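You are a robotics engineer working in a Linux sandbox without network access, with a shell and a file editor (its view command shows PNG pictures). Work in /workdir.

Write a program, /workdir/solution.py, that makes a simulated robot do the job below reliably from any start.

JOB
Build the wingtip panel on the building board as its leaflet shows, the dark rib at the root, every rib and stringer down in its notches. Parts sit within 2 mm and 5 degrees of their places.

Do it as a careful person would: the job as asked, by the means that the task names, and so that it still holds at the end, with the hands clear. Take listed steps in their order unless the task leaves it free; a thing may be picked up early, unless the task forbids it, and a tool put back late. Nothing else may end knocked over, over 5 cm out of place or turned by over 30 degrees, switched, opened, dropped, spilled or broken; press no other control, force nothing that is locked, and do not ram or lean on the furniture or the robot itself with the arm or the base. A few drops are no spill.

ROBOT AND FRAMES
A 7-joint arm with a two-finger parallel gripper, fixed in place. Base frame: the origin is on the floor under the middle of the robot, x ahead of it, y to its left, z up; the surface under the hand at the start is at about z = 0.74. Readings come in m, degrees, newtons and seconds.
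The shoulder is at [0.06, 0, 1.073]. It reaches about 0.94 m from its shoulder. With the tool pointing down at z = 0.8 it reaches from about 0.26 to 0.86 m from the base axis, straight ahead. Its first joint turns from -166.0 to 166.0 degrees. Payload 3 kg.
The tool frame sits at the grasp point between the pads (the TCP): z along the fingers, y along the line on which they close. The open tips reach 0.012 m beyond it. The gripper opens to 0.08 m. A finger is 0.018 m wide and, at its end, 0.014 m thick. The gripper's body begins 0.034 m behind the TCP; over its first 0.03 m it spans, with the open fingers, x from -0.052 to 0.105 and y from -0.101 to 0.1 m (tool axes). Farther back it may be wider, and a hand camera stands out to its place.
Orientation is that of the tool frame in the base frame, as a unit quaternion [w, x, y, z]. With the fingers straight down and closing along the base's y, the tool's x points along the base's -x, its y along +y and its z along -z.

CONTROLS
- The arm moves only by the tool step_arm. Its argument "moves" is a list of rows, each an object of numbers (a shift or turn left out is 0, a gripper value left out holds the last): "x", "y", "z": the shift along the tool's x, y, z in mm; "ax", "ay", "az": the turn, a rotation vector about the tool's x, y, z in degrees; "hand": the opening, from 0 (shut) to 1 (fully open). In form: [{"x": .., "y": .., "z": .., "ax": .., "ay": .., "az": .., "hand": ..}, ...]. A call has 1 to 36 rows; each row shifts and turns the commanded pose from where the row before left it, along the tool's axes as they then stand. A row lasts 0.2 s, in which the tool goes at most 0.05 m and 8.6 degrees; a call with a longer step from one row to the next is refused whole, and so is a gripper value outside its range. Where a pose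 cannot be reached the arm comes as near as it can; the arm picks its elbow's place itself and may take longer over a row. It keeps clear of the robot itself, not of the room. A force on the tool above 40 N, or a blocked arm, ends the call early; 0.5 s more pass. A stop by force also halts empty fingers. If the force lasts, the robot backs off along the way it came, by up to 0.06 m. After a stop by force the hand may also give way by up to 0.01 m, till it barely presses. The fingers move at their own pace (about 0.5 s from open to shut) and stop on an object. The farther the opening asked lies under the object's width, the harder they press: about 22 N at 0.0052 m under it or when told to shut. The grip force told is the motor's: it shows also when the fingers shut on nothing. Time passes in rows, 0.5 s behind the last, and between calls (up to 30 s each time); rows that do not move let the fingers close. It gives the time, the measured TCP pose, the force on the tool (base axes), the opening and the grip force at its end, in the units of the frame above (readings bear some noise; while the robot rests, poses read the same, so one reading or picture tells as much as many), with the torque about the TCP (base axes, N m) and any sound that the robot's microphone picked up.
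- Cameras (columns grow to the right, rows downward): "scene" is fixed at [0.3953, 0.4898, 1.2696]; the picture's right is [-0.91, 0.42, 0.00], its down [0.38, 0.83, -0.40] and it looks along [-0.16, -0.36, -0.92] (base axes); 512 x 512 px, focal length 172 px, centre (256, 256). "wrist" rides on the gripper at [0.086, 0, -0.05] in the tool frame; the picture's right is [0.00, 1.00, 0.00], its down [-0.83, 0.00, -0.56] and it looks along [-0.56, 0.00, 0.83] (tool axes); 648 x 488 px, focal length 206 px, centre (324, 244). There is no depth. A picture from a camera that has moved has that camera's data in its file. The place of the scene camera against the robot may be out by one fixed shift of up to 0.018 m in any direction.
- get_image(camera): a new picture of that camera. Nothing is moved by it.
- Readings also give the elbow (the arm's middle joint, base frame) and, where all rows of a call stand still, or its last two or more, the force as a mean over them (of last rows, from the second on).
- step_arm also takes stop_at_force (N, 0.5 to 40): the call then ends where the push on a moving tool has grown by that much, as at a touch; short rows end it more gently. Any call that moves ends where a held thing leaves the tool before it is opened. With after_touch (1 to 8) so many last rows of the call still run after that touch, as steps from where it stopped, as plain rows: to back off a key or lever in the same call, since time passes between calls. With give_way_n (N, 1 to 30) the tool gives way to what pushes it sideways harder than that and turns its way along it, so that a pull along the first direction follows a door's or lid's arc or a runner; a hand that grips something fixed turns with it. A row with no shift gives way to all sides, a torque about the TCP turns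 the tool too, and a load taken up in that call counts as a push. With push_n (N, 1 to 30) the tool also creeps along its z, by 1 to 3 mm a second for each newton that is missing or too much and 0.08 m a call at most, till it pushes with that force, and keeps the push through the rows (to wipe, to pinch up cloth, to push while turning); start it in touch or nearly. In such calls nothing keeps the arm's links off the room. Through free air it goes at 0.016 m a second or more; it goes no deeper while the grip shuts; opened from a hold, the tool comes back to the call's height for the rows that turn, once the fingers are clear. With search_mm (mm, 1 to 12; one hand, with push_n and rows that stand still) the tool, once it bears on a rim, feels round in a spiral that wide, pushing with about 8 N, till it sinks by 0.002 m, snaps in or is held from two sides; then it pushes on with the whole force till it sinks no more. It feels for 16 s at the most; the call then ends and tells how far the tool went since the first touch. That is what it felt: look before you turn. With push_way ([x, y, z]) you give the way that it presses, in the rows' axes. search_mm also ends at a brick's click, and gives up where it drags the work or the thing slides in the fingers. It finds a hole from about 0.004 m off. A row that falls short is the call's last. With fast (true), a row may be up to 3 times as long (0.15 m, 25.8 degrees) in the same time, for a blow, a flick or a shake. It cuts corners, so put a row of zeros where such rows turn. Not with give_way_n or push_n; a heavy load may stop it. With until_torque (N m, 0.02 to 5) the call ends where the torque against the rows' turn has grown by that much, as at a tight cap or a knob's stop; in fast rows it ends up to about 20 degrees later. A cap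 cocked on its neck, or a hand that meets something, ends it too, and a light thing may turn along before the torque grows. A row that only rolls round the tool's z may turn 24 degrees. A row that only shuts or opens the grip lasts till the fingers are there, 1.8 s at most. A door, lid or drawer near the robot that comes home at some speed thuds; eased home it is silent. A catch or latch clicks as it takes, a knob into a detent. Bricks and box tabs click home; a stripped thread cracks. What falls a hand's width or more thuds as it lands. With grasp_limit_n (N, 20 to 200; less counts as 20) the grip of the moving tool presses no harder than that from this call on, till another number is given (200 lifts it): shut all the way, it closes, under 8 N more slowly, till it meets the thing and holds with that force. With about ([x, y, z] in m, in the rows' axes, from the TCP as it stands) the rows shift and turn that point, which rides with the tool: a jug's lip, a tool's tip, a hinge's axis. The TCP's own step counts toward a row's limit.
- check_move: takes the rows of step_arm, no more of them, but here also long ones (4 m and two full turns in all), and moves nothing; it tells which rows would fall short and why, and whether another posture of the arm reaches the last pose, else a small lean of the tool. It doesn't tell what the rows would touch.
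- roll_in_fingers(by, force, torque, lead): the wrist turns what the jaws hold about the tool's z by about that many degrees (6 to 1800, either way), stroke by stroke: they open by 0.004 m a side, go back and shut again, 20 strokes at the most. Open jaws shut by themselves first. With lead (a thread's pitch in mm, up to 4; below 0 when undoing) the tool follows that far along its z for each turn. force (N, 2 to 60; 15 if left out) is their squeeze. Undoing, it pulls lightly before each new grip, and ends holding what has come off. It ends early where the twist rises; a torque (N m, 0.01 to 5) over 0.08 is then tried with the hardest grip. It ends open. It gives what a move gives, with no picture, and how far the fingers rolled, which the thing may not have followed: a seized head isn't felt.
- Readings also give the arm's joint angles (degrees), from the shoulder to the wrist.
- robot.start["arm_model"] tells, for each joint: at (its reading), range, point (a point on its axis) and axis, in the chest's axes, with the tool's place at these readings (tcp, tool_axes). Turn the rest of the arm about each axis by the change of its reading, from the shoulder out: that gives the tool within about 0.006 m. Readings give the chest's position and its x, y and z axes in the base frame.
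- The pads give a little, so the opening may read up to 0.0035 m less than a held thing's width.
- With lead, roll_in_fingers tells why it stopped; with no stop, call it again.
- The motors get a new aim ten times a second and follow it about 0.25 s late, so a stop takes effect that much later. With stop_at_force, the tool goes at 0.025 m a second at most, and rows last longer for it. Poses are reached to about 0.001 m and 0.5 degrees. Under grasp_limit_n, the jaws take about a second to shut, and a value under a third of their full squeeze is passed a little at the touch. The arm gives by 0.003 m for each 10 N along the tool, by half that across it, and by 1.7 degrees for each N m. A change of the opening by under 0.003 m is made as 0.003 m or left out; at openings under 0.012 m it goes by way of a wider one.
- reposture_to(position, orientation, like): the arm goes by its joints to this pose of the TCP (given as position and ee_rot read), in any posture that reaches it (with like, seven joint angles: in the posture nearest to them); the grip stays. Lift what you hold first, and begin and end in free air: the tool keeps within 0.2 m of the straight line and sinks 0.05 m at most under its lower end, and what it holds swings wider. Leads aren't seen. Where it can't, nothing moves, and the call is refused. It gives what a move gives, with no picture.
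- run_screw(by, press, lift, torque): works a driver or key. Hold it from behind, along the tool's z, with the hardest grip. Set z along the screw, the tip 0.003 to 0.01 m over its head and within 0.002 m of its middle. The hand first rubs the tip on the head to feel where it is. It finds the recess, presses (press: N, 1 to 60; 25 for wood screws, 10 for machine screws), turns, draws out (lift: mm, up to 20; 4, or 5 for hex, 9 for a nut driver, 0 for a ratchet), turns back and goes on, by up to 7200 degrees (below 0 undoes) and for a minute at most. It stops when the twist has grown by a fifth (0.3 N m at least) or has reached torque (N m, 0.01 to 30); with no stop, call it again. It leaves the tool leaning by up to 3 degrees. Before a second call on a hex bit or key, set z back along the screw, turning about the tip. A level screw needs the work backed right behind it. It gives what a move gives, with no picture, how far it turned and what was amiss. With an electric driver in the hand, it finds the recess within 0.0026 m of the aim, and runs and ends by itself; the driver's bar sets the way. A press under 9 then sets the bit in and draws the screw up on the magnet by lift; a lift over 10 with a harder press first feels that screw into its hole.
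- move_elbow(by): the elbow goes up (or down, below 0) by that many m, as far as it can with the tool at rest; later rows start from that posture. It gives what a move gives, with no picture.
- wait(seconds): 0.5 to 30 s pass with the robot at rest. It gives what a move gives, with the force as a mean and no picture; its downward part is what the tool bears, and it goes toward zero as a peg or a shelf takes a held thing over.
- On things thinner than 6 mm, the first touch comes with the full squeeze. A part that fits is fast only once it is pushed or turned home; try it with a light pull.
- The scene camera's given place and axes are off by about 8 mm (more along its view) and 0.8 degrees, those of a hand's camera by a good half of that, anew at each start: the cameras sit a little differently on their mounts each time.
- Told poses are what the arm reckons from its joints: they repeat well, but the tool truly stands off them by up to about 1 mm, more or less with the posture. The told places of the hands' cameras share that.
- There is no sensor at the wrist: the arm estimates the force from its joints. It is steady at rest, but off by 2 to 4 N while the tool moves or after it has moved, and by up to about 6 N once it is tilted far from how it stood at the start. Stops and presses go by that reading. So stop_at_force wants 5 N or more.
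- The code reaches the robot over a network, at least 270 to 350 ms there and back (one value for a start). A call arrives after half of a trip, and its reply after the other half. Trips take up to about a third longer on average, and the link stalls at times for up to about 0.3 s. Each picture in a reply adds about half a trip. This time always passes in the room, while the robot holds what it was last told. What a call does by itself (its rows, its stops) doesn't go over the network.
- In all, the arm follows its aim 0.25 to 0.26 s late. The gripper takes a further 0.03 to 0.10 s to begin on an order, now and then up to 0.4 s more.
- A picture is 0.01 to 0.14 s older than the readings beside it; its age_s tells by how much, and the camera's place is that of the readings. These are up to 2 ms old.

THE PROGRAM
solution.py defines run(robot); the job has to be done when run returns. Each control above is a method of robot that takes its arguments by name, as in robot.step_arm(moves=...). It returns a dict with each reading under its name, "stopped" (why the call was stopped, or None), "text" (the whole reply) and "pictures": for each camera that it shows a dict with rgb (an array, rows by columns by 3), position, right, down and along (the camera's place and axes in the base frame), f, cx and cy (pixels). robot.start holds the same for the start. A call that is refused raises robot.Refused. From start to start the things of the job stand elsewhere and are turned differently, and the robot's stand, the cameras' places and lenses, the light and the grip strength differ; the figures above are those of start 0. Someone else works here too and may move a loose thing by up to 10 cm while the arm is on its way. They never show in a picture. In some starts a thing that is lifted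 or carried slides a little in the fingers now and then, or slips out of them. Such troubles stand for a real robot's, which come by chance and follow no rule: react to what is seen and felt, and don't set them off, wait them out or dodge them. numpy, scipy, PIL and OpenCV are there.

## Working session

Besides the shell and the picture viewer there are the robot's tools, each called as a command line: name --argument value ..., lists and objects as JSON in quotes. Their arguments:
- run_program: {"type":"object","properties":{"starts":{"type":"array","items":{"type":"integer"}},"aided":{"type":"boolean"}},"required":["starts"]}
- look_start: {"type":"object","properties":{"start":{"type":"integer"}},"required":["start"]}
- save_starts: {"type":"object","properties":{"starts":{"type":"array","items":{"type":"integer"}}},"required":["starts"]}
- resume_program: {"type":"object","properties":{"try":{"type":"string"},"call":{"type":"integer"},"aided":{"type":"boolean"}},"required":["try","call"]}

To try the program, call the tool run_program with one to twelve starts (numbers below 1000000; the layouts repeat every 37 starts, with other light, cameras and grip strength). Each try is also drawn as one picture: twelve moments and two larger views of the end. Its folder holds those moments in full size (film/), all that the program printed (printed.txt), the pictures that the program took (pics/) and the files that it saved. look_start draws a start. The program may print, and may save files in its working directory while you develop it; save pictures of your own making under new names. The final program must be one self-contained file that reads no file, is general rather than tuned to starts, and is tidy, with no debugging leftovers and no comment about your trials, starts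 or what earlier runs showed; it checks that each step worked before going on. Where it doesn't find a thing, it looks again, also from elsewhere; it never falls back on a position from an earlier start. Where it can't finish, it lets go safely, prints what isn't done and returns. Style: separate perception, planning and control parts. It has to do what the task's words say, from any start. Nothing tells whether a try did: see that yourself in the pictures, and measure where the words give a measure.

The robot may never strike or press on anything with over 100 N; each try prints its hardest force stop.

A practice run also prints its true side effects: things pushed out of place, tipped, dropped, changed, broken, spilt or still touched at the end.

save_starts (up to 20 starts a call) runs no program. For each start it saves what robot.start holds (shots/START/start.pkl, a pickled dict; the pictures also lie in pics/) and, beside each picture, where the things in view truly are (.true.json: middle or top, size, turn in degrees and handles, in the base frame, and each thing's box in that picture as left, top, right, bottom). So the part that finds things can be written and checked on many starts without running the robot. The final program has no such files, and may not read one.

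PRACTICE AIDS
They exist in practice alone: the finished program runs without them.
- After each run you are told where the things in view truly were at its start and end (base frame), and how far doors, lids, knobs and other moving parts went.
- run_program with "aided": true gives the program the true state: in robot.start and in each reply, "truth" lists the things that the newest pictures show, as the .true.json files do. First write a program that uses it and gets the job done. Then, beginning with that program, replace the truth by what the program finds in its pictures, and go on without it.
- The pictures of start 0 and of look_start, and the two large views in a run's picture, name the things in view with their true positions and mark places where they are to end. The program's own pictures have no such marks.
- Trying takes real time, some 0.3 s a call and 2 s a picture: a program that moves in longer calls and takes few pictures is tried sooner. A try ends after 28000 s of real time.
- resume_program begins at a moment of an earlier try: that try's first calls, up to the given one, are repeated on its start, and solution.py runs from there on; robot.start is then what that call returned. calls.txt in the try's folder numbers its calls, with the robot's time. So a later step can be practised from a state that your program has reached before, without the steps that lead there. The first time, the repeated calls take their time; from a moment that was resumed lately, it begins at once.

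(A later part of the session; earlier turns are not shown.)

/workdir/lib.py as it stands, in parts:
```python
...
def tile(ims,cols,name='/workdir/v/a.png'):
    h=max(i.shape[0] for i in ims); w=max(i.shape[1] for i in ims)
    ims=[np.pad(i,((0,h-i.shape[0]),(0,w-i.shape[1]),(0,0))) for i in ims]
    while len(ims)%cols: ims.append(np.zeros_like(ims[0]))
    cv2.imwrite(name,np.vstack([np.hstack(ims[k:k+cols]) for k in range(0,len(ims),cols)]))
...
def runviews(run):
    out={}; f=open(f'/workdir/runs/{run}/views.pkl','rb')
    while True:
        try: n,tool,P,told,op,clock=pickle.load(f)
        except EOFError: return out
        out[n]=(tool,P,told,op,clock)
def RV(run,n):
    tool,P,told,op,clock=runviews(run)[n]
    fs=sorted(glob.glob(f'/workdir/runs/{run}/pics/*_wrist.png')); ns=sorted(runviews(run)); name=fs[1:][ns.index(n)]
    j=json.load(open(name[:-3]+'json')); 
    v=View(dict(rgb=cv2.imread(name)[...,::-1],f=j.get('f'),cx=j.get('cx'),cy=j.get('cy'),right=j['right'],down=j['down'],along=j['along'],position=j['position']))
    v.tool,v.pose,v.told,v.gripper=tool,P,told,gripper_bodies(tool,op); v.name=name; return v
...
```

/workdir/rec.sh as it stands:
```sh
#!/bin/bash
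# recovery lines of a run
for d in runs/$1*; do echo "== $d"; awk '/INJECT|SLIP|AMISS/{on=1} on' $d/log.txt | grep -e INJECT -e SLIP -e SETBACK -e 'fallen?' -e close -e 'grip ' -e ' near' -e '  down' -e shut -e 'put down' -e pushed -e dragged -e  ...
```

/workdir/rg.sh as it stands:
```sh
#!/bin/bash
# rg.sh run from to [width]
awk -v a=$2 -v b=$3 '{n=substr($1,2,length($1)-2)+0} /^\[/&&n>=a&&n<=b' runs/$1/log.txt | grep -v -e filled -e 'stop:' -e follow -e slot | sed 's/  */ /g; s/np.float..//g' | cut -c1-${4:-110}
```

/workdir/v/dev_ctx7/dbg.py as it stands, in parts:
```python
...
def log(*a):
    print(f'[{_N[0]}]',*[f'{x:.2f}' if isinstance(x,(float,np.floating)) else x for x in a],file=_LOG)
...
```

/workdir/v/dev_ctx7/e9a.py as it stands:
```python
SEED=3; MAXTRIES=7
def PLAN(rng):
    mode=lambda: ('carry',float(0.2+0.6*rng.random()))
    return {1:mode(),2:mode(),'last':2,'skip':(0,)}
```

```bash
cd /workdir; cat dev/f_control.py; cat dev/e9.py dev/e9a.py dev/dbg.py
```

```text
# ======================================================================================
# Control
# ======================================================================================


class Setback(Exception):
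    """A step did not work and is tried again from a fresh look."""


class Slip(Setback):
    def __init__(self, part):
        super().__init__(f"the {part.kind.name} has slipped out of the fingers")
        self.part = part


class BoardMoved(Setback):
    def __init__(self):
        super().__init__("the board is no longer where it was seen")


class Hindrance(Setback):
    """The hand did not get where it was sent; a part that it holds is better taken anew."""


class OutOfReach(Hindrance):
    def __init__(self):
        super().__init__("the arm does not reach a pose that it needs")


class Arm:
    """Moves the tool through poses in the base frame and keeps the latest readings."""

    FULL_OPENING = 80.0
    ROWS_PER_CALL = 36

    def __init__(self, robot):
        self.robot = robot
        self._note(robot.start)
        axes = np.asarray(robot.start["arm_model"]["tool_axes"]) @ np.asarray(robot.start["chest axes"])
        self.command = self.tool = frame(list(axes), self.tool[:3, 3])

    def _note(self, reply):
        w, x, y, z = reply["ee_rot"]
        self.tool = np.eye(4)
        self.tool[:3, :3] = Rotation.from_quat([x, y, z, w]).as_matrix()
        self.tool[:3, 3] = 1000 * np.asarray(reply["position"])
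        self.opening = 1000 * reply["grip_width"]
        self.force = np.asarray(reply["contact_force"], float)  #DBG
        self.torque = np.asarray(reply["ft_torque"], float)  #DBG
        self.joints = [float(angle) for angle in reply["joint angles"]]
        self.reply = reply

    def _call(self, control, **arguments):
        try:
            self._note(control(**arguments))
        except self.robot.Refused as refusal:
            self.command = self.tool
            raise Setback(f"the robot refused a move: {refusal}") from None

    def run(self, poses, opening=None, **options):
        """Goes through the poses, one a row where a row is long enough; gives the reason if the robot stopped early."""
        poses = [T for a, b in zip([self.command] + poses, poses) for T in straight(a, b, 48.0, 8.4)]
        for first in range(0, len(poses), self.ROWS_PER_CALL):
            path = [self.command] + poses[first:first + self.ROWS_PER_CALL]
            rows = [dict(zip(("x", "y", "z", "ax", "ay", "az"), map(float, to_step(inv(a) @ b))))
                    for a, b in zip(path, path[1:])]
            self.command = path[-1]
            if opening is not None:
                rows[0]["hand"] = float(np.clip(opening / self.FULL_OPENING, 0, 1))
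            self._call(self.robot.step_arm, moves=rows, **options)
            stopped = self.reply["stopped"]
            if stopped:
                self.command = self.tool if "measured" in stopped else nearest_on(path, self.tool)
                return stopped
            if "out of reach" in self.reply["text"]:
                log('OUTOFREACH', self.joints, [l for l in self.reply['text'].split('\n') if 'reach' in l])  #DBG
                self.command = self.tool
                raise OutOfReach()
        return None

    def line(self, goal, stride=40.0, turn=7.0, rest=1, **options):
        """Goes straight to the goal with at most that stride and turn in a row."""
        return self.run(straight(self.command, goal, stride, turn) + [goal] * rest, **options)

    def set_opening(self, opening, **options):
        return self.run([self.command], opening, **options)

    def raise_elbow(self):
        self._call(self.robot.move_elbow, by=0.3)

    def reposture(self, T, like):
        x, y, z, w = Rotation.from_matrix(T[:3, :3]).as_quat().tolist()
        self._call(self.robot.reposture_to, position=(T[:3, 3] / 1000).tolist(), orientation=[w, x, y, z], like=like)
        self.command = self.tool

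    def picture(self, camera):
        return self.robot.get_image(camera=camera)["pictures"][camera]


class Hand(Arm):
    """The arm with its camera, its planner and the part that it holds, posed in the tool's frame."""

    def __init__(self, robot):
        super().__init__(robot)
        self.camera = HandCamera(self)
        self.planner = Planner(robot.start, self.tool, self.camera.mount)
        self.held = None

    def load(self):
        return [self.held.moved(self.tool)] if self.held else []

    def run(self, poses, opening=None, **options):
        """As Arm.run, but a lost part, or a stop where no touch was sought, is a setback."""
        stopped = super().run(poses, opening, **options)
        if self.held and (self.opening < 1.8 or "left the tool" in (stopped or "")):
            part, self.held = self.held.moved(self.tool), None
            raise Slip(part)
        if stopped and "stop_at_force" not in options:
            raise Hindrance(f"the arm was stopped: {stopped}")
        return stopped

    def ease_posture(self):
        """Keeps the elbow over the arm's line.  A twisted or fully stretched arm starts afresh from high up."""
        _, lift, twist, bend, *_ = self.joints
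        if abs(twist) > 100 or bend < 27 or lift < -75:
            log('UNWIND', self.joints)  #DBG
            bearing = self.planner.bearing(self.tool[:3, 3])
            rest = tool_pose(self.planner.point_at(bearing, 500, TABLE_Z + 340), bearing)
            with suppress(OutOfReach):
                Arm.run(self, self.planner.route(self.command, rest, self.held))
            self.reposture(rest, [bearing, 0, 0, 128, 0, 53, 0])
        elif abs(twist) > 28:
            self.raise_elbow()

    def travel(self, goal, opening=None):
        """Goes to the goal by the planner's route."""
        for _ in range(3):
            with suppress(OutOfReach):
                self.ease_posture()
                self.run(self.planner.route(self.command, goal, self.held) + [goal], opening)
                astray = to_step(inv(self.command) @ self.tool)
                if np.linalg.norm(astray) < 2.5:
                    self.command = self.command @ from_step(0.4 * astray)
                    return
                log('ASTRAY', astray, self.joints)  #DBG
                self.command = self.tool
        raise OutOfReach()

    def touch(self, goal, stride, force):
        """Goes gently toward the goal; tells whether it met something on the way."""
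        return bool(self.line(goal, stride, stop_at_force=force))

    def touch_down(self, tool):
        """Creeps down to the surface that the fingertips are about to meet at this pose, and lifts them just off it."""
        if self.touch(shifted(tool, z=4), 4, 8) or self.touch(shifted(tool, z=-2), 0.8, 6):
            self.rise(1.0)

    def wipe(self, goal):
        """Presses the fingertips on what is just under them and draws it along to the goal."""
        try:
            self.run([self.command] * 6 + straight(self.command, goal, 3.0, 7.0), push_n=7)
        finally:
            self.command = self.tool

    def rise(self, height=40.0, stride=10.0):
        self.line(shifted(self.command, z=height), stride, rest=0)

    def grasp(self, part, grip):
        """Shuts the fingers on the part; where they find it too thick or too thin, they open and rise again."""
        with suppress(Setback):
            self.set_opening(0)
        log('  shut', self.opening, grip.width, self.force)  #DBG
        width, lean = self.opening + 1.0, abs(lean_of(part.pose))
        if abs(lean - 90) > 15 and abs(width - part.kind.width) < 2.2:
            squared = part.rolled(180 - lean_of(part.pose)) if lean > 90 else part.at(unrolled(part.pose))
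            self.held = part.at(between_pads(inv(self.tool) @ squared.pose))
        elif lean > UPRIGHT and abs(width - grip.width) < 4.5:
            self.held = part.moved(inv(self.tool))
        else:
            self.set_opening(max(grip.opening, self.opening + 6))
            self.rise()
        return self.held is not None

    def see_hold(self, view, others, play=None):
        """Updates the part's pose in the hand from a view and gives the part in the base frame."""
        part = self.held.moved(view.tool)
        seen = fit_held(view, part, others, play or part.kind.play)
        log('  hold' if not play else '  HOLD', to_step(inv(part.pose) @ seen.pose), seen.support, seen.lengthwise, self.opening)  #DBG
        self.held.pose = inv(view.tool) @ seen.pose
        return part.at(seen.pose)

    def holds_upright(self):
        return abs(lean_of(DOWN @ self.held.pose)) < 10

    def release(self):
        """Lets the held part go and rises; gives the part where it was let go."""
        part, self.held = self.held.moved(self.tool), None
        self.set_opening(max(12.0, self.opening + 9))
        self.rise()
        return part
_PLAN={}; _CUR=[None]
_work,_approach,_rise,_insert,_next=Builder.work_on,Setter.approach,Hand.rise,Setter.insert,Builder.next_seat
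def _w(self,seat):
    _CUR[0]=self.scout.panel.seats.index(seat); _B[0]=self; _work(self,seat)
def _a(self,seat):
    m=_PLAN.get(_CUR[0])
    if m and m[0]=='carry': del _PLAN[_CUR[0]]; _DROP[0]=(m[1],self.hand.opening+1,5); log('INJECT',m)
    return _approach(self,seat)
def _r(self,height=40.0,stride=10.0):
    m=_PLAN.get(_CUR[0])
    if m and m[0]=='lift' and self.held and height==25: del _PLAN[_CUR[0]]; _DROP[0]=(0.99,self.opening+1,2); height=12+25*m[1]; log('INJECT',m)
    return _rise(self,height,stride)
def _n(self):
    for i in _PLAN.get('skip',()): self.scout.panel.seats[i].tries=99
    s=_next(self)
    return s if s and self.scout.panel.seats.index(s)<=_PLAN['last'] and s.tries<MAXTRIES else None
Builder.work_on,Setter.approach,Hand.rise,Builder.next_seat=_w,_a,_r,_n
_run0=run
def run(robot):
    rng=np.random.default_rng(int(abs(robot.start['position'][1])*1e5)+SEED)
    _PLAN.update(PLAN(rng)); log('PLAN',_PLAN); _run0(robot)
SEED=7; MAXTRIES=99
def PLAN(rng):
    mode=lambda: ('carry',float(0.15+0.7*rng.random()))
    return {int(rng.integers(3,9)):mode(),int(rng.integers(9,11)):mode(),'last':10}
import pickle,time,os
np.set_printoptions(suppress=True,linewidth=200,precision=2)
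_LOG=open('log.txt','w',buffering=1); _N=[0]; _J=open('joints.txt','w',buffering=1); _KEPT=open('views.pkl','wb'); _DROP=[None]; _TRUTH={}; _B=[None]
def log(*a):
    print(f'[{_N[0]}]',*[f'{x:.2f}' if isinstance(x,(float,np.floating)) else x for x in a],file=_LOG)
def keep(view,arm):
    pickle.dump((_N[0]-1,view.tool,view.pose,view.told,arm.opening,arm.reply['clock']),_KEPT); _KEPT.flush()
def dump(b,**extra):
    s=b.scout
    pickle.dump(dict(start=b.hand.robot.start,correction=b.camera.correction,leaflet=b.planner.leaflet,board=s.panel.pose,filled=[x.filled for x in s.panel.seats],
        loose=[(p.kind.name,p.pose,p.quality) for p in s.loose],leads=s.leads,command=b.hand.command,truth=_TRUTH.get('t'),rack=[r.pose for r in s.rack],**extra),open(f'state_{_N[0]}.pkl','wb'))
class _Counting:
    def __init__(s,r): s._r=r; s.start=r.start; s.Refused=r.Refused
    def __getattr__(s,n):
        f=getattr(s._r,n)
        def g(**k):
            _N[0]+=1
            if n=='step_arm' and _DROP[0] is not None and len(k['moves'])>=_DROP[0][2] and 'stop_at_force' not in k:
                share,width,_=_DROP[0]; _DROP[0]=None
                rows=k['moves']; i=min(int(share*len(rows)),len(rows)-1)
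                rows=[dict(r) for r in rows[:i+2]]; rows[i]['hand']=(width+10)/80
                f(moves=rows); _N[0]+=1
                r=dict(f(moves=[dict(hand=0)])); r['stopped']='injected drop'
            else: r=f(**k)
            if n!='get_image': print(_N[0],n,*r['joint angles'],'|',*r['position'],[l for l in r['text'].split('\n') if 'reach' in l or 'short' in l or 'near' in l],file=_J)
            if _N[0]==2: log('keys',list(r))
            if 'truth' in r: _TRUTH['t']=r['truth']
            if r.get('stopped'): log('   stop:',r['stopped'])
            for l in r['text'].split('\n'):
                if 'sound' in l.lower() or 'heard' in l.lower(): log('   ',l)
            return r
        return g
_run=run
def run(robot):
    t=time.time()
    try: _run(_Counting(robot))
    except Exception:
        import traceback; log(traceback.format_exc()); print('CRASH',traceback.format_exc()[-300:])
    log('END',time.time()-t)
```

```bash
cd /workdir; ./rg.sh 043_start5 195 212 150; ./rg.sh 043_start5 305 346 150;  ls runs/043_start5/pics | sed -n 1,3p; cat lib.py
```

```text
[196] INSPECT trailing edge at x 0, y -75 mm [-0.52 -0.07 0.59 0.17 -0.15 0.22] 0.92 0.80 550.78 [0.52 0.67 1. ] 
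[196] INSPECT leading edge at x 0, y 73 mm [-0.28 0.02 0.7 0.46 -0.04 0.02] 0.94 0.91 657.83 [0.28 0.06 0.8 ] 
[196] INSPECT spar at x 0, y 19 mm [-0.22 0.36 0.39 1.61 -0.04 0.04] 0.91 0.79 528.20 [0.22 0.46 0.49] 
[196] INSPECT dark rib at x -140, y 0 mm [ 0.09 0.54 0.54 -0.1 0.03 -0.08] 0.87 0.72 340.62 [0.09 0.64 0.57] 
[196] INSPECT rib at x -84, y 0 mm [-0.28 0.31 0.54 -0.02 0.05 -0.03] 0.89 0.74 244.53 [0.28 0.35 0.61] J
[196] ===== rib at x -28, y 0 mm
[196] grip 0.01 [ 3. 0. 23.5 0. -0. 180. ] [0. 0. 0. 0. 0. 0.] 17.36 7.83
[198] near [0.85 0.68 0.05 0.22 0.04 0.03] 0.95 0.72 132.80
[200] down [ 0.02 0.29 0.13 -0.14 0.11 -0.04] [-0.9 0.7 0.3]
[201] shut 3.30 4.00 [-1. 0.8 0.2]
[203] HOLD [-0.73 0.23 0.16 0.13 0.63 -0.57] 0.95 0.83 3.30
[203] INJECT ('carry', 0.504163456080871)
[205] SETBACK the rib has slipped out of the fingers
[205] SLIP at [357.7 549.7 825.7] [-65.78 1.84 69.54]
[205] ===== rib at x -28, y 0 mm
[209] fallen? 30 rib [374.9 532.52 773.82] 48.43 -60.10 0.38
[305] slid? 0.86 0.49 0.85 0.51 [-0.06 0.18 -0.1 ]
[305] HOLD [-0.38 0.36 -0. -0.12 -0.06 -0.54] 0.86 0.49 3.40
[307] slid? 0.84 0.52 0.85 0.51 [-0.08 -0.07 0.04]
[307] hold [ 0. 0.01 -0. -0.01 -0. -0.08] 0.84 0.52 3.30
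[307] align 0 [ 0.43 1.45 13.04 0.05 -0.14 -0.27] 0.43 1.79
[309] slid? 0.87 0.47 0.87 0.47 [-0.12 -0.09 0.05]
[309] hold [0. 0.08 0. 0.2 0. 0.04] 0.87 0.47 3.30
[309] align 1 [-0.07 0.48 0.36 0.26 -0.13 -0.25] 0.07 0.79
[311] slid? 0.85 0.47 0.84 0.47 [-0.1 -0.07 0.05]
[311] hold [ 0. 0.01 0. 0.02 0. -0.01] 0.85 0.47 3.30
[311] align 2 [ 0.09 0.1 -0.11 0.29 -0.2 0.38] 0.10 0.57
[313] slid? 0.83 0.47 0.84 0.47 [-0.12 -0.08 0.06]
[313] hold [0. 0.02 0. 0.01 0. 0. ] 0.83 0.47 3.30
[313] align 3 [ 0.28 0.36 0.48 0.33 -0.26 -0.14] 0.28 0.53
[315] slid? 0.84 0.53 0.86 0.53 [-0.11 -0.06 0.05]
[315] hold [ 0. -0.02 0. -0.03 0. -0.01] 0.84 0.53 3.30
[315] align 4 [ 0.21 -0.03 -0.03 0.29 -0.24 -0.14] 0.21 0.21
[316] DOWN True 26.03 22.93 [-2.7 0.5 0.6] [-0.02 -0.34 -0.04]
[318] DOWN True 25.73 22.73 [-2.3 1.6 2.2] [-0.34 0.16 -0.13]
[320] DOWN True 25.23 22.73 [-2.3 0.3 1.3] [-0.16 -0.12 0.05]
[322] DOWN True 25.13 22.63 [-1.8 2.3 1.3] [-0.27 -0.18 -0.03]
[324] DOWN True 25.53 22.63 [-1.9 0.9 0.5] [-0.22 -0.16 -0.12]
[326] DOWN True 25.03 22.73 [-1.5 1.2 1.4] [-0.25 -0.17 -0.14]
[328] DOWN True 25.13 22.53 [-2.5 2. 2.9] [-0.26 -0.15 -0.09]
[328] stuck (0, 0)
[330] slid? 0.83 0.50 0.84 0.51 [-0.13 -0.08 0.09]
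[330] hold [ 0. 0.04 0. 0.03 0. -0.02] 0.83 0.50 3.30
[330] align 0 [ 0.55 0.19 -0.28 0.31 -0.26 -0.16] 0.55 0.39
[332] slid? 0.85 0.51 0.85 0.51 [-0.13 -0.08 0.09]
[332] hold [ 0. -0. 0. 0.02 0. -0. ] 0.85 0.51 3.30
[332] align 1 [-0.22 0.01 0.28 0.33 -0.34 -0.04] 0.22 0.06
[333] DOWN True 26.30 22.70 [-0.9 1.2 2. ] [-0.24 0.03 -0.09]
[335] DOWN True 25.60 22.80 [-1.8 0.6 1.1] [-0.14 -0.05 -0.16]
[337] DOWN True 25.20 22.80 [-1.5 1. 0.9] [-0.2 -0.02 -0.08]
[339] DOWN True 26.00 23.00 [-1.2 1.7 1.1] [-0.25 -0.11 -0.2 ]
[341] DOWN True 25.60 22.80 [-2. 0.7 1.5] [-0.22 -0.05 0.07]
[343] DOWN True 25.80 22.90 [-1.7 0.5 2.1] [-0.2 -0.2 -0.08]
[345] DOWN True 25.30 22.70 [-1.7 0.2 1.4] [-0.06 -0.05 0.04]
[345] stuck (0, 0)
000_scene.json
000_scene.png
000_wrist.json
import glob,pickle,json,time,sys
src=''.join(open(f).read() for f in sorted(glob.glob('/workdir/dev/[a-y]_*.py')))
open('/workdir/v/_all.py','w').write(src)
exec(compile(src,'/workdir/v/_all.py','exec'))
np.set_printoptions(suppress=True,linewidth=200,precision=2)
def loadpic(d,n):
    return list(pickle.load(open(f'{d}/{n}.pkl','rb'))['pictures'].values())[0]
def draw(view,groups,sc=2,crop=None,gain=1.3,others=()):
    im=cv2.resize(np.clip(view.rgb[...,::-1]*gain,0,255).astype(np.uint8),None,fx=sc,fy=sc,interpolation=cv2.INTER_CUBIC)
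    allb=list(groups)+list(others)
    for b in groups:
        o=Outline(view,[b],[x for x in allb if x is not b])
        if len(o)==0: continue
        off,tr=o.nearest(1.0)
        for p,w,f,t in zip(o.pixels,o.weights,off,tr):
            c=(255,128,0) if w<0.2 else (0,255,0) if t>0.25 and abs(f)<0.7 else (0,0,255)
            cv2.circle(im,tuple(int(x) for x in np.rint(((p+0.5)*sc-0.5)*16)),12,c,-1,cv2.LINE_AA,4)
    if crop: im=im[int(crop[1]*sc):int(crop[3]*sc),int(crop[0]*sc):int(crop[2]*sc)]
    return im
def tile(ims,cols,name='/workdir/v/a.png'):
    h=max(i.shape[0] for i in ims); w=max(i.shape[1] for i in ims)
    ims=[np.pad(i,((0,h-i.shape[0]),(0,w-i.shape[1]),(0,0))) for i in ims]
    while len(ims)%cols: ims.append(np.zeros_like(ims[0]))
    cv2.imwrite(name,np.vstack([np.hstack(ims[k:k+cols]) for k in range(0,len(ims),cols)]))
def log(*a): print(*a)
def runviews(run):
    out={}; f=open(f'/workdir/runs/{run}/views.pkl','rb')
    while True:
        try: n,tool,P,told,op,clock=pickle.load(f)
        except EOFError: return out
        out[n]=(tool,P,told,op,clock)
def RV(run,n):
    tool,P,told,op,clock=runviews(run)[n]
    fs=sorted(glob.glob(f'/workdir/runs/{run}/pics/*_wrist.png')); ns=sorted(runviews(run)); name=fs[1:][ns.index(n)]
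    j=json.load(open(name[:-3]+'json')); 
    v=View(dict(rgb=cv2.imread(name)[...,::-1],f=j.get('f'),cx=j.get('cx'),cy=j.get('cy'),right=j['right'],down=j['down'],along=j['along'],position=j['position']))
    v.tool,v.pose,v.told,v.gripper=tool,P,told,gripper_bodies(tool,op); v.name=name; return v
KINDS={k.name:k for k in (TRAILING,LEADING,SLOTTED_SPAR,PLAIN_RIB,DARK_RIB,SQUARE_STRINGER)}
def drops(prefix):
    out=[]
    for f in sorted(glob.glob(f'/workdir/runs/{prefix}_*/state_*.pkl'),key=lambda f:(f.split('/')[-2],int(f.split('state_')[1][:-4]))):
        s=pickle.load(open(f,'rb'))
        if 'views' in s: s['run']=f.split('/')[-2]; out.append(s)
    return out
def scene_of(s):
    P=Panel(s['board'])
    for seat,f in zip(P.seats,s['filled']): seat.filled=f
    loose=[Part(KINDS[n].shape,T,KINDS[n],q) for n,T,q in s['loose']]
    return P,loose
def truths(s):
    t=s['truth']; return t if isinstance(t,list) else t['things']
```

```bash
cd /workdir; cat > t29.py <<'E'
exec(open('lib.py').read())
run='043_start5'
ns=sorted(runviews(run)); print([n for n in ns if 190<n<320])
ims=[]
for n in (195,206,212,216,314):
    n=min(ns,key=lambda m:abs(m-n)); v=RV(run,n); ims.append(cv2.resize(v.rgb[...,::-1].astype(np.uint8),None,fx=1.2,fy=1.2,interpolation=cv2.INTER_CUBIC)); print(n,v.name)
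n=min(ns,key=lambda m:abs(m-231)); ims.append(cv2.resize(RV(run,n).rgb[...,::-1].astype(np.uint8),None,fx=1.2,fy=1.2))
tile(ims,2)
E
python3 t29.py
```

```text
[193, 195, 197, 202, 206, 208, 210, 212, 214, 216, 218, 229, 231, 233, 235, 237, 248, 250, 252, 254, 262, 264, 266, 268, 276, 278, 280, 282, 291, 293, 295, 297, 299, 304, 306, 308, 310, 312, 314]
195 /workdir/runs/043_start5/pics/1188_wrist.png
206 /workdir/runs/043_start5/pics/1194_wrist.png
212 /workdir/runs/043_start5/pics/1211_wrist.png
216 /workdir/runs/043_start5/pics/1215_wrist.png
314 /workdir/runs/043_start5/pics/1341_wrist.png
```

View /workdir/v/a.png

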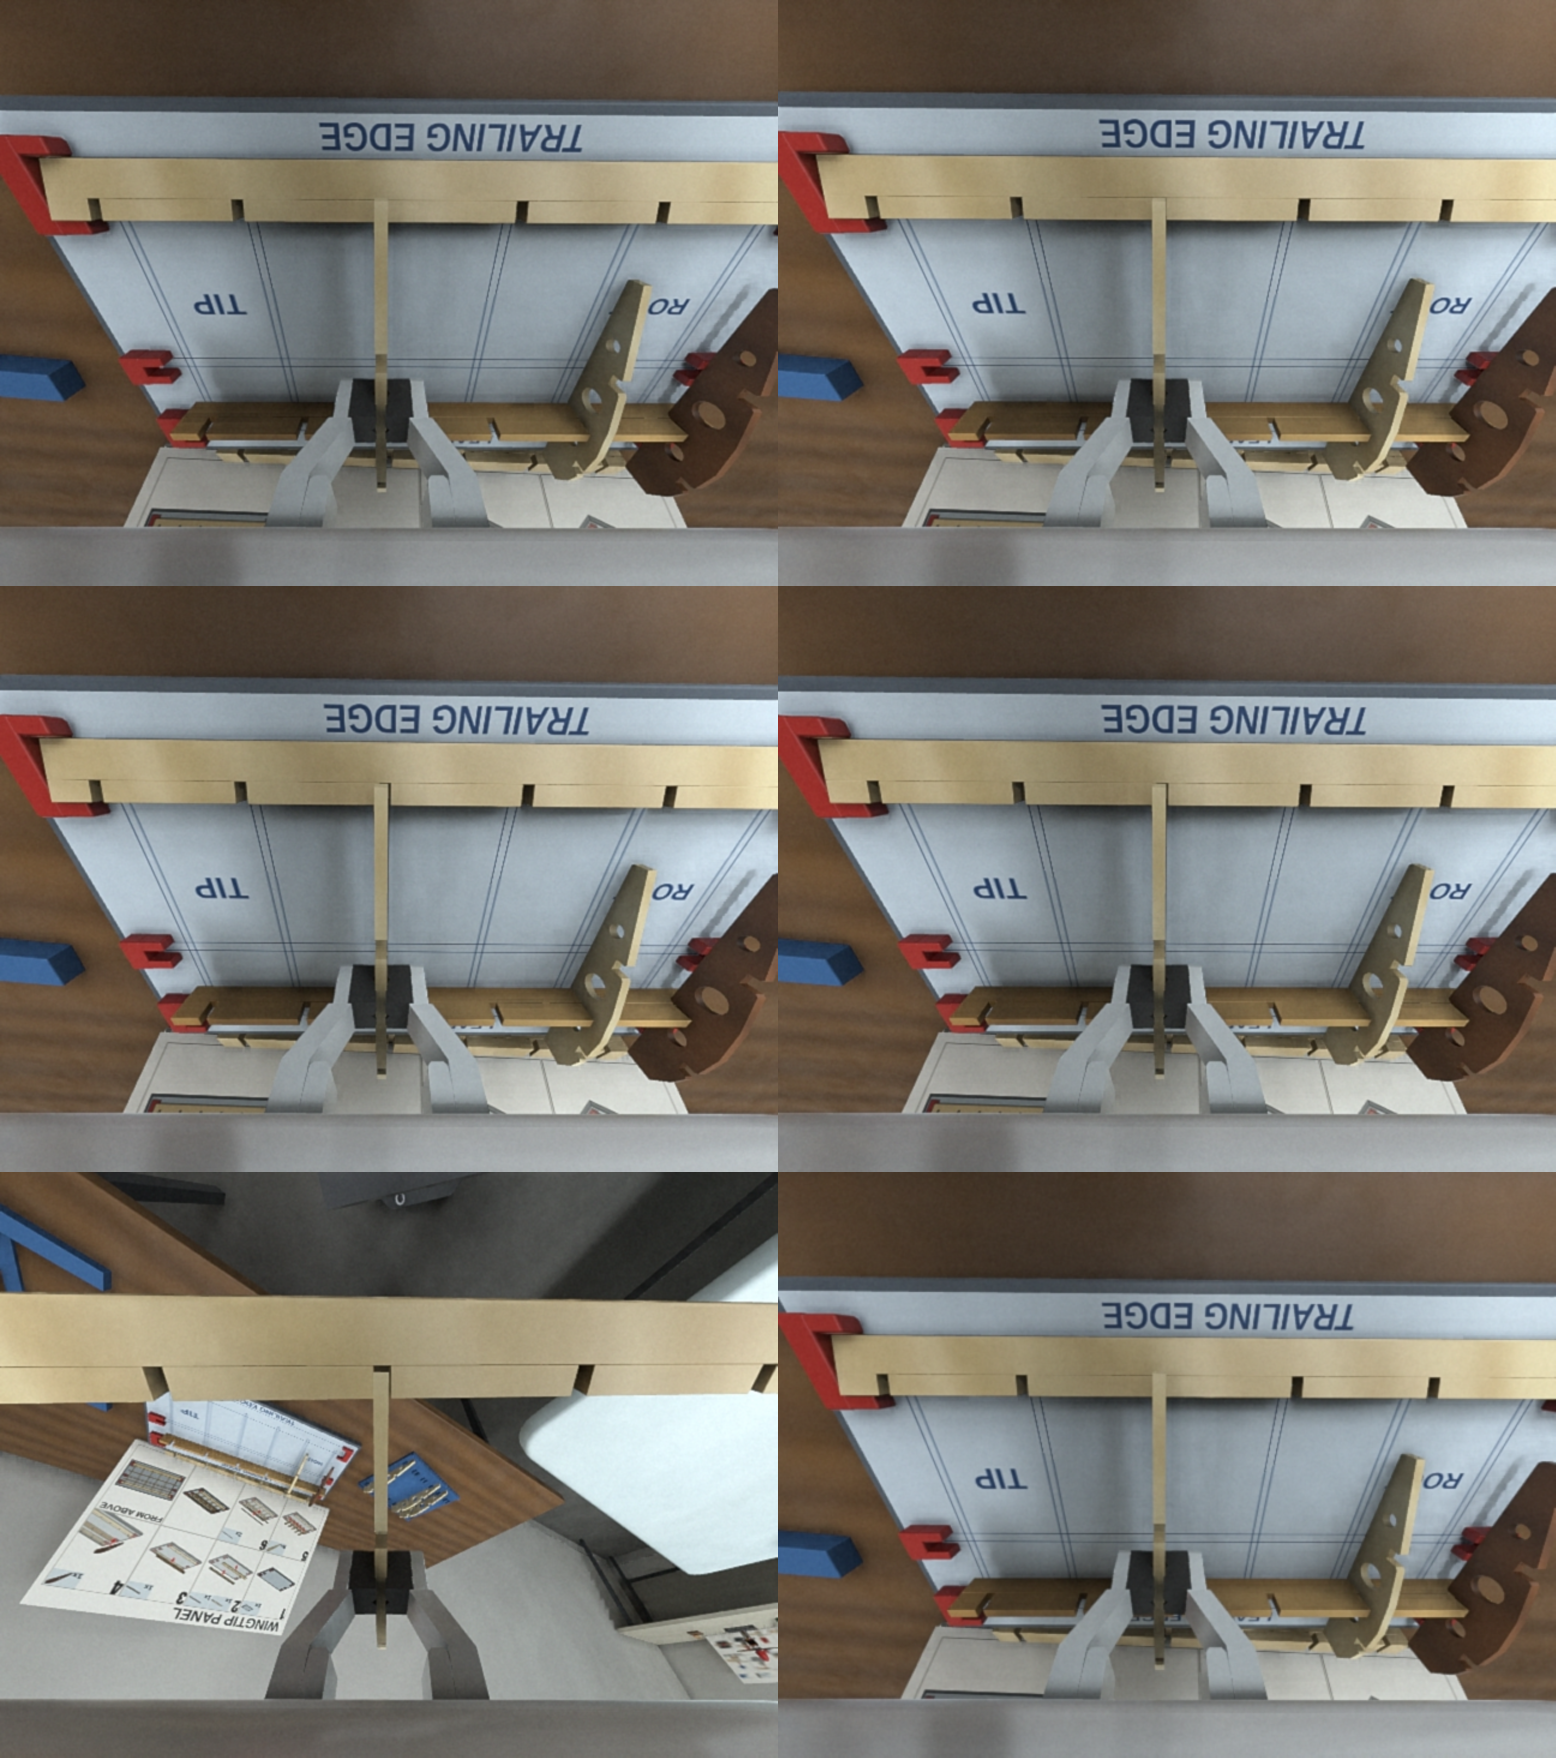

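```bash
cd /workdir; sed -i "s#fs=sorted(glob.glob(f'/workdir/runs/{run}/pics/\*_wrist.png'));#fs=sorted(glob.glob(f'/workdir/runs/{run}/pics/*_wrist.png'),key=lambda f:int(f.split('/')[-1].split('_')[0]));#" lib.py; sed -i 's/(195,206,212,216,314)/(206,212,216,229,314)/; s/abs(m-231)/abs(m-329)/; s/fx=1.2,fy=1.2/fx=1,fy=1/g' t29.py; python3 t29.py
```

```text
[193, 195, 197, 202, 206, 208, 210, 212, 214, 216, 218, 229, 231, 233, 235, 237, 248, 250, 252, 254, 262, 264, 266, 268, 276, 278, 280, 282, 291, 293, 295, 297, 299, 304, 306, 308, 310, 312, 314]
206 /workdir/runs/043_start5/pics/239_wrist.png
212 /workdir/runs/043_start5/pics/245_wrist.png
216 /workdir/runs/043_start5/pics/250_wrist.png
229 /workdir/runs/043_start5/pics/264_wrist.png
314 /workdir/runs/043_start5/pics/355_wrist.png
```

View /workdir/v/a.png

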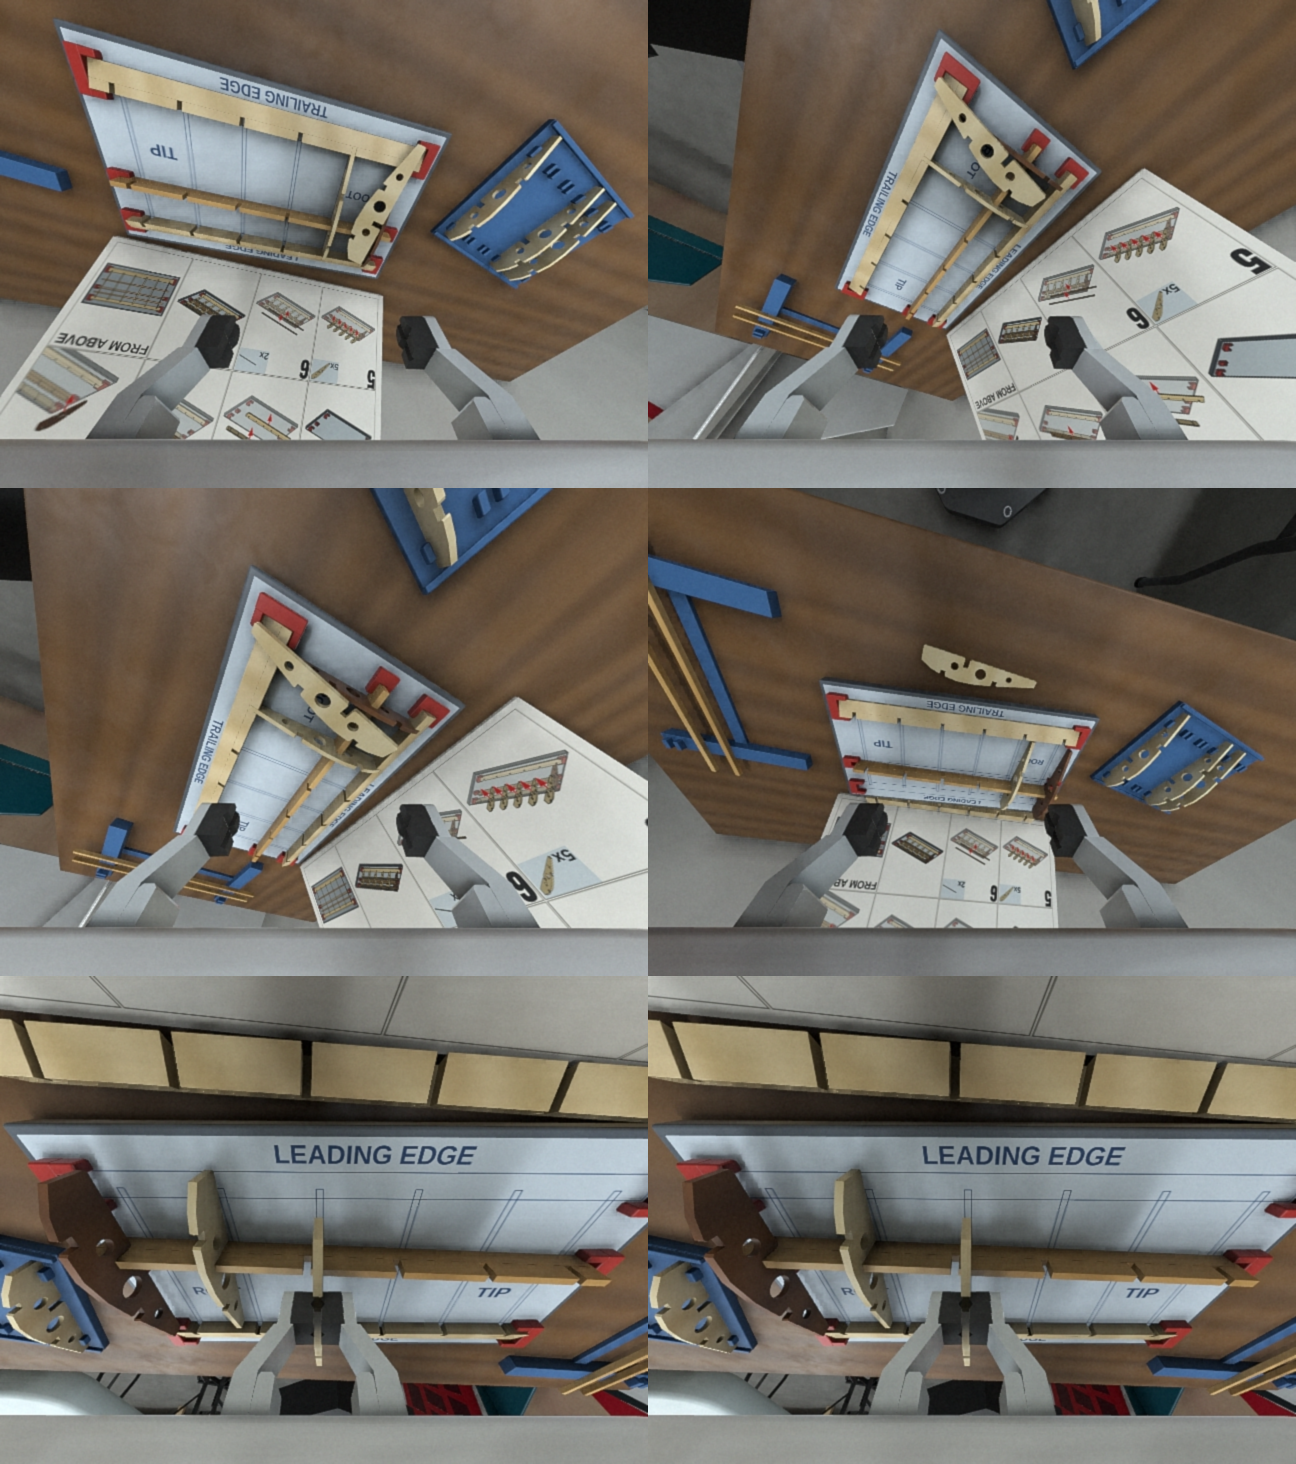

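```bash
cd /workdir; cat > /tmp/s.py <<'E'
import glob,re,numpy as np
rows=[]
for f in sorted(glob.glob('/workdir/runs/0[2-4]*/log.txt')):
    L=open(f).read().split('\n'); down=None
    for i,l in enumerate(L):
        if '  down' in l:
            m=re.findall(r'\[([^\[\]]*)\]',l); 
            try: down=np.array(m[-1].split(),float)
            except: down=None
        if '  shut' in l and down is not None and len(down)==3:
            m=re.findall(r'\[([^\[\]]*)\]',l); F=np.array(m[-1].split(),float)
            if len(F)==3: rows.append((np.linalg.norm((F-down)[:2]),f.split('/')[-2],re.sub(' +',' ',l)))
rows.sort(reverse=True); print(len(rows))
for r in rows[:14]: print(round(r[0],1),r[1],r[2])
from collections import Counter
c=Counter()
for f in sorted(glob.glob('/workdir/runs/0[3-4]*/log.txt')):
    for l in open(f):
        m=re.search(r'  sits (\(.*?\))',l)
        if m: c[m.group(1)]+=1
print(c)
n=Counter()
for f in sorted(glob.glob('/workdir/runs/0[3-4]*/log.txt')):
    k=sum('  stuck' in l for l in open(f))
    if k: n[f.split('/')[-2]]=k
print(n)
E
python3 /tmp/s.py; ./rec.sh 043_start10 120 24
```

```text
1290
12.6 043_start5 [223] shut 5.00 26.05 [-10.7 7.9 3.2]
3.9 030_start34 [136] shut 19.40 21.25 [ 0.4 2.1 -0.5]
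3.3 037_start10 [104] shut 20.90 22.00 [3.2 1.2 1.6]
2.7 030_start34 [55] shut 15.10 16.00 [-1.6 -1.5 2.4]
2.6 021_start3 [266] shut 3.20 [3.8 0.2 2.6]
2.4 027_start26 [189] shut 10.10 [-0.5 1.8 1.8]
2.4 029_start25 [262] shut 3.40 [ 1. -3.2 -1.8]
2.3 023_start7 [212] shut 3.20 [ 5.4 -0.4 1.7]
2.2 022_start11 [166] shut 3.00 [1.7 0.6 0.3]
2.1 036_start3 [148] shut 3.20 4.00 [ 1.3 -1. 2.8]
2.1 029_start21 [159] shut 3.50 [ 1. -2.7 -0.4]
2.1 039_start56 [357] shut 4.90 6.00 [-1.8 -0.9 -1.4]
2.1 039_start54 [44] shut 15.20 16.00 [ 1.1 -0.4 0.4]
2.1 039_start53 [184] shut 3.40 4.00 [ 1.4 -0.6 4.4]
Counter({'(0, 0)': 651, '(0, 0.4)': 9, '(0, -0.4)': 8, '(-0.6, 0)': 8, '(0.6, 0)': 8, '(-1.2, 0)': 8, '(1.2, 0)': 6})
Counter({'043_start5': 155, '037_start11': 48, '037_start8': 24, '031_start40': 1, '036_start0': 1, '037_start10': 1, '037_start6': 1, '037_start7': 1, '038_start12': 1})
== runs/043_start10
[257] INJECT ('carry', 0.5353869764206701)
[259] SETBACK the rib has slipped out of the fingers
[259] SLIP at [479.6 510.6 825. ] [-25.45 53.4 68.56]
[259] ===== rib at x 140, y 0 mm
[263] fallen? 30 rib [459.21 482.52 787.85] 50.20 -2.25 0.42
[267] fallen? 110 rib [452.82 575.03 758.3 ] 41.68 100.62 0.41
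[272] fallen? 220 rib [777.4 468.6 764.46] 32.01 -10.54 0.42
[308] SETBACK no rib is to be seen
[308] ===== rib at x 140, y 0 mm
[312] fallen? 30 rib [457.51 485.48 776.78] 52.43 175.85 0.45
[316] fallen? 110 rib [439.77 556.04 773.41] 42.71 108.72 0.35
[320] fallen? 220 rib [418.31 727.42 781.1 ] 90.88 -153.57 0.10
[357] SETBACK no rib is to be seen
[357] ===== rib at x 140, y 0 mm
[361] fallen? 30 rib [458.46 482.28 786.68] 49.81 -1.99 0.41
[366] fallen? 110 rib [455.85 569.65 770.88] 51.02 90.20 0.46
[370] fallen? 220 rib [746.14 457.44 781.72] 29.08 -1.79 0.17
[408] SETBACK no rib is to be seen
[408] ===== rib at x 140, y 0 mm
[412] fallen? 30 rib [463.27 486. 789.43] 48.77 -4.03 0.43
[416] fallen? 110 rib [454.58 574.11 763.08] 45.95 92.65 0.47
[420] fallen? 220 rib [775.55 471.69 784.96] 31.52 -10.54 0.41
[458] SETBACK no rib is to be seen
[458] ===== rib at x 140, y 0 mm
```

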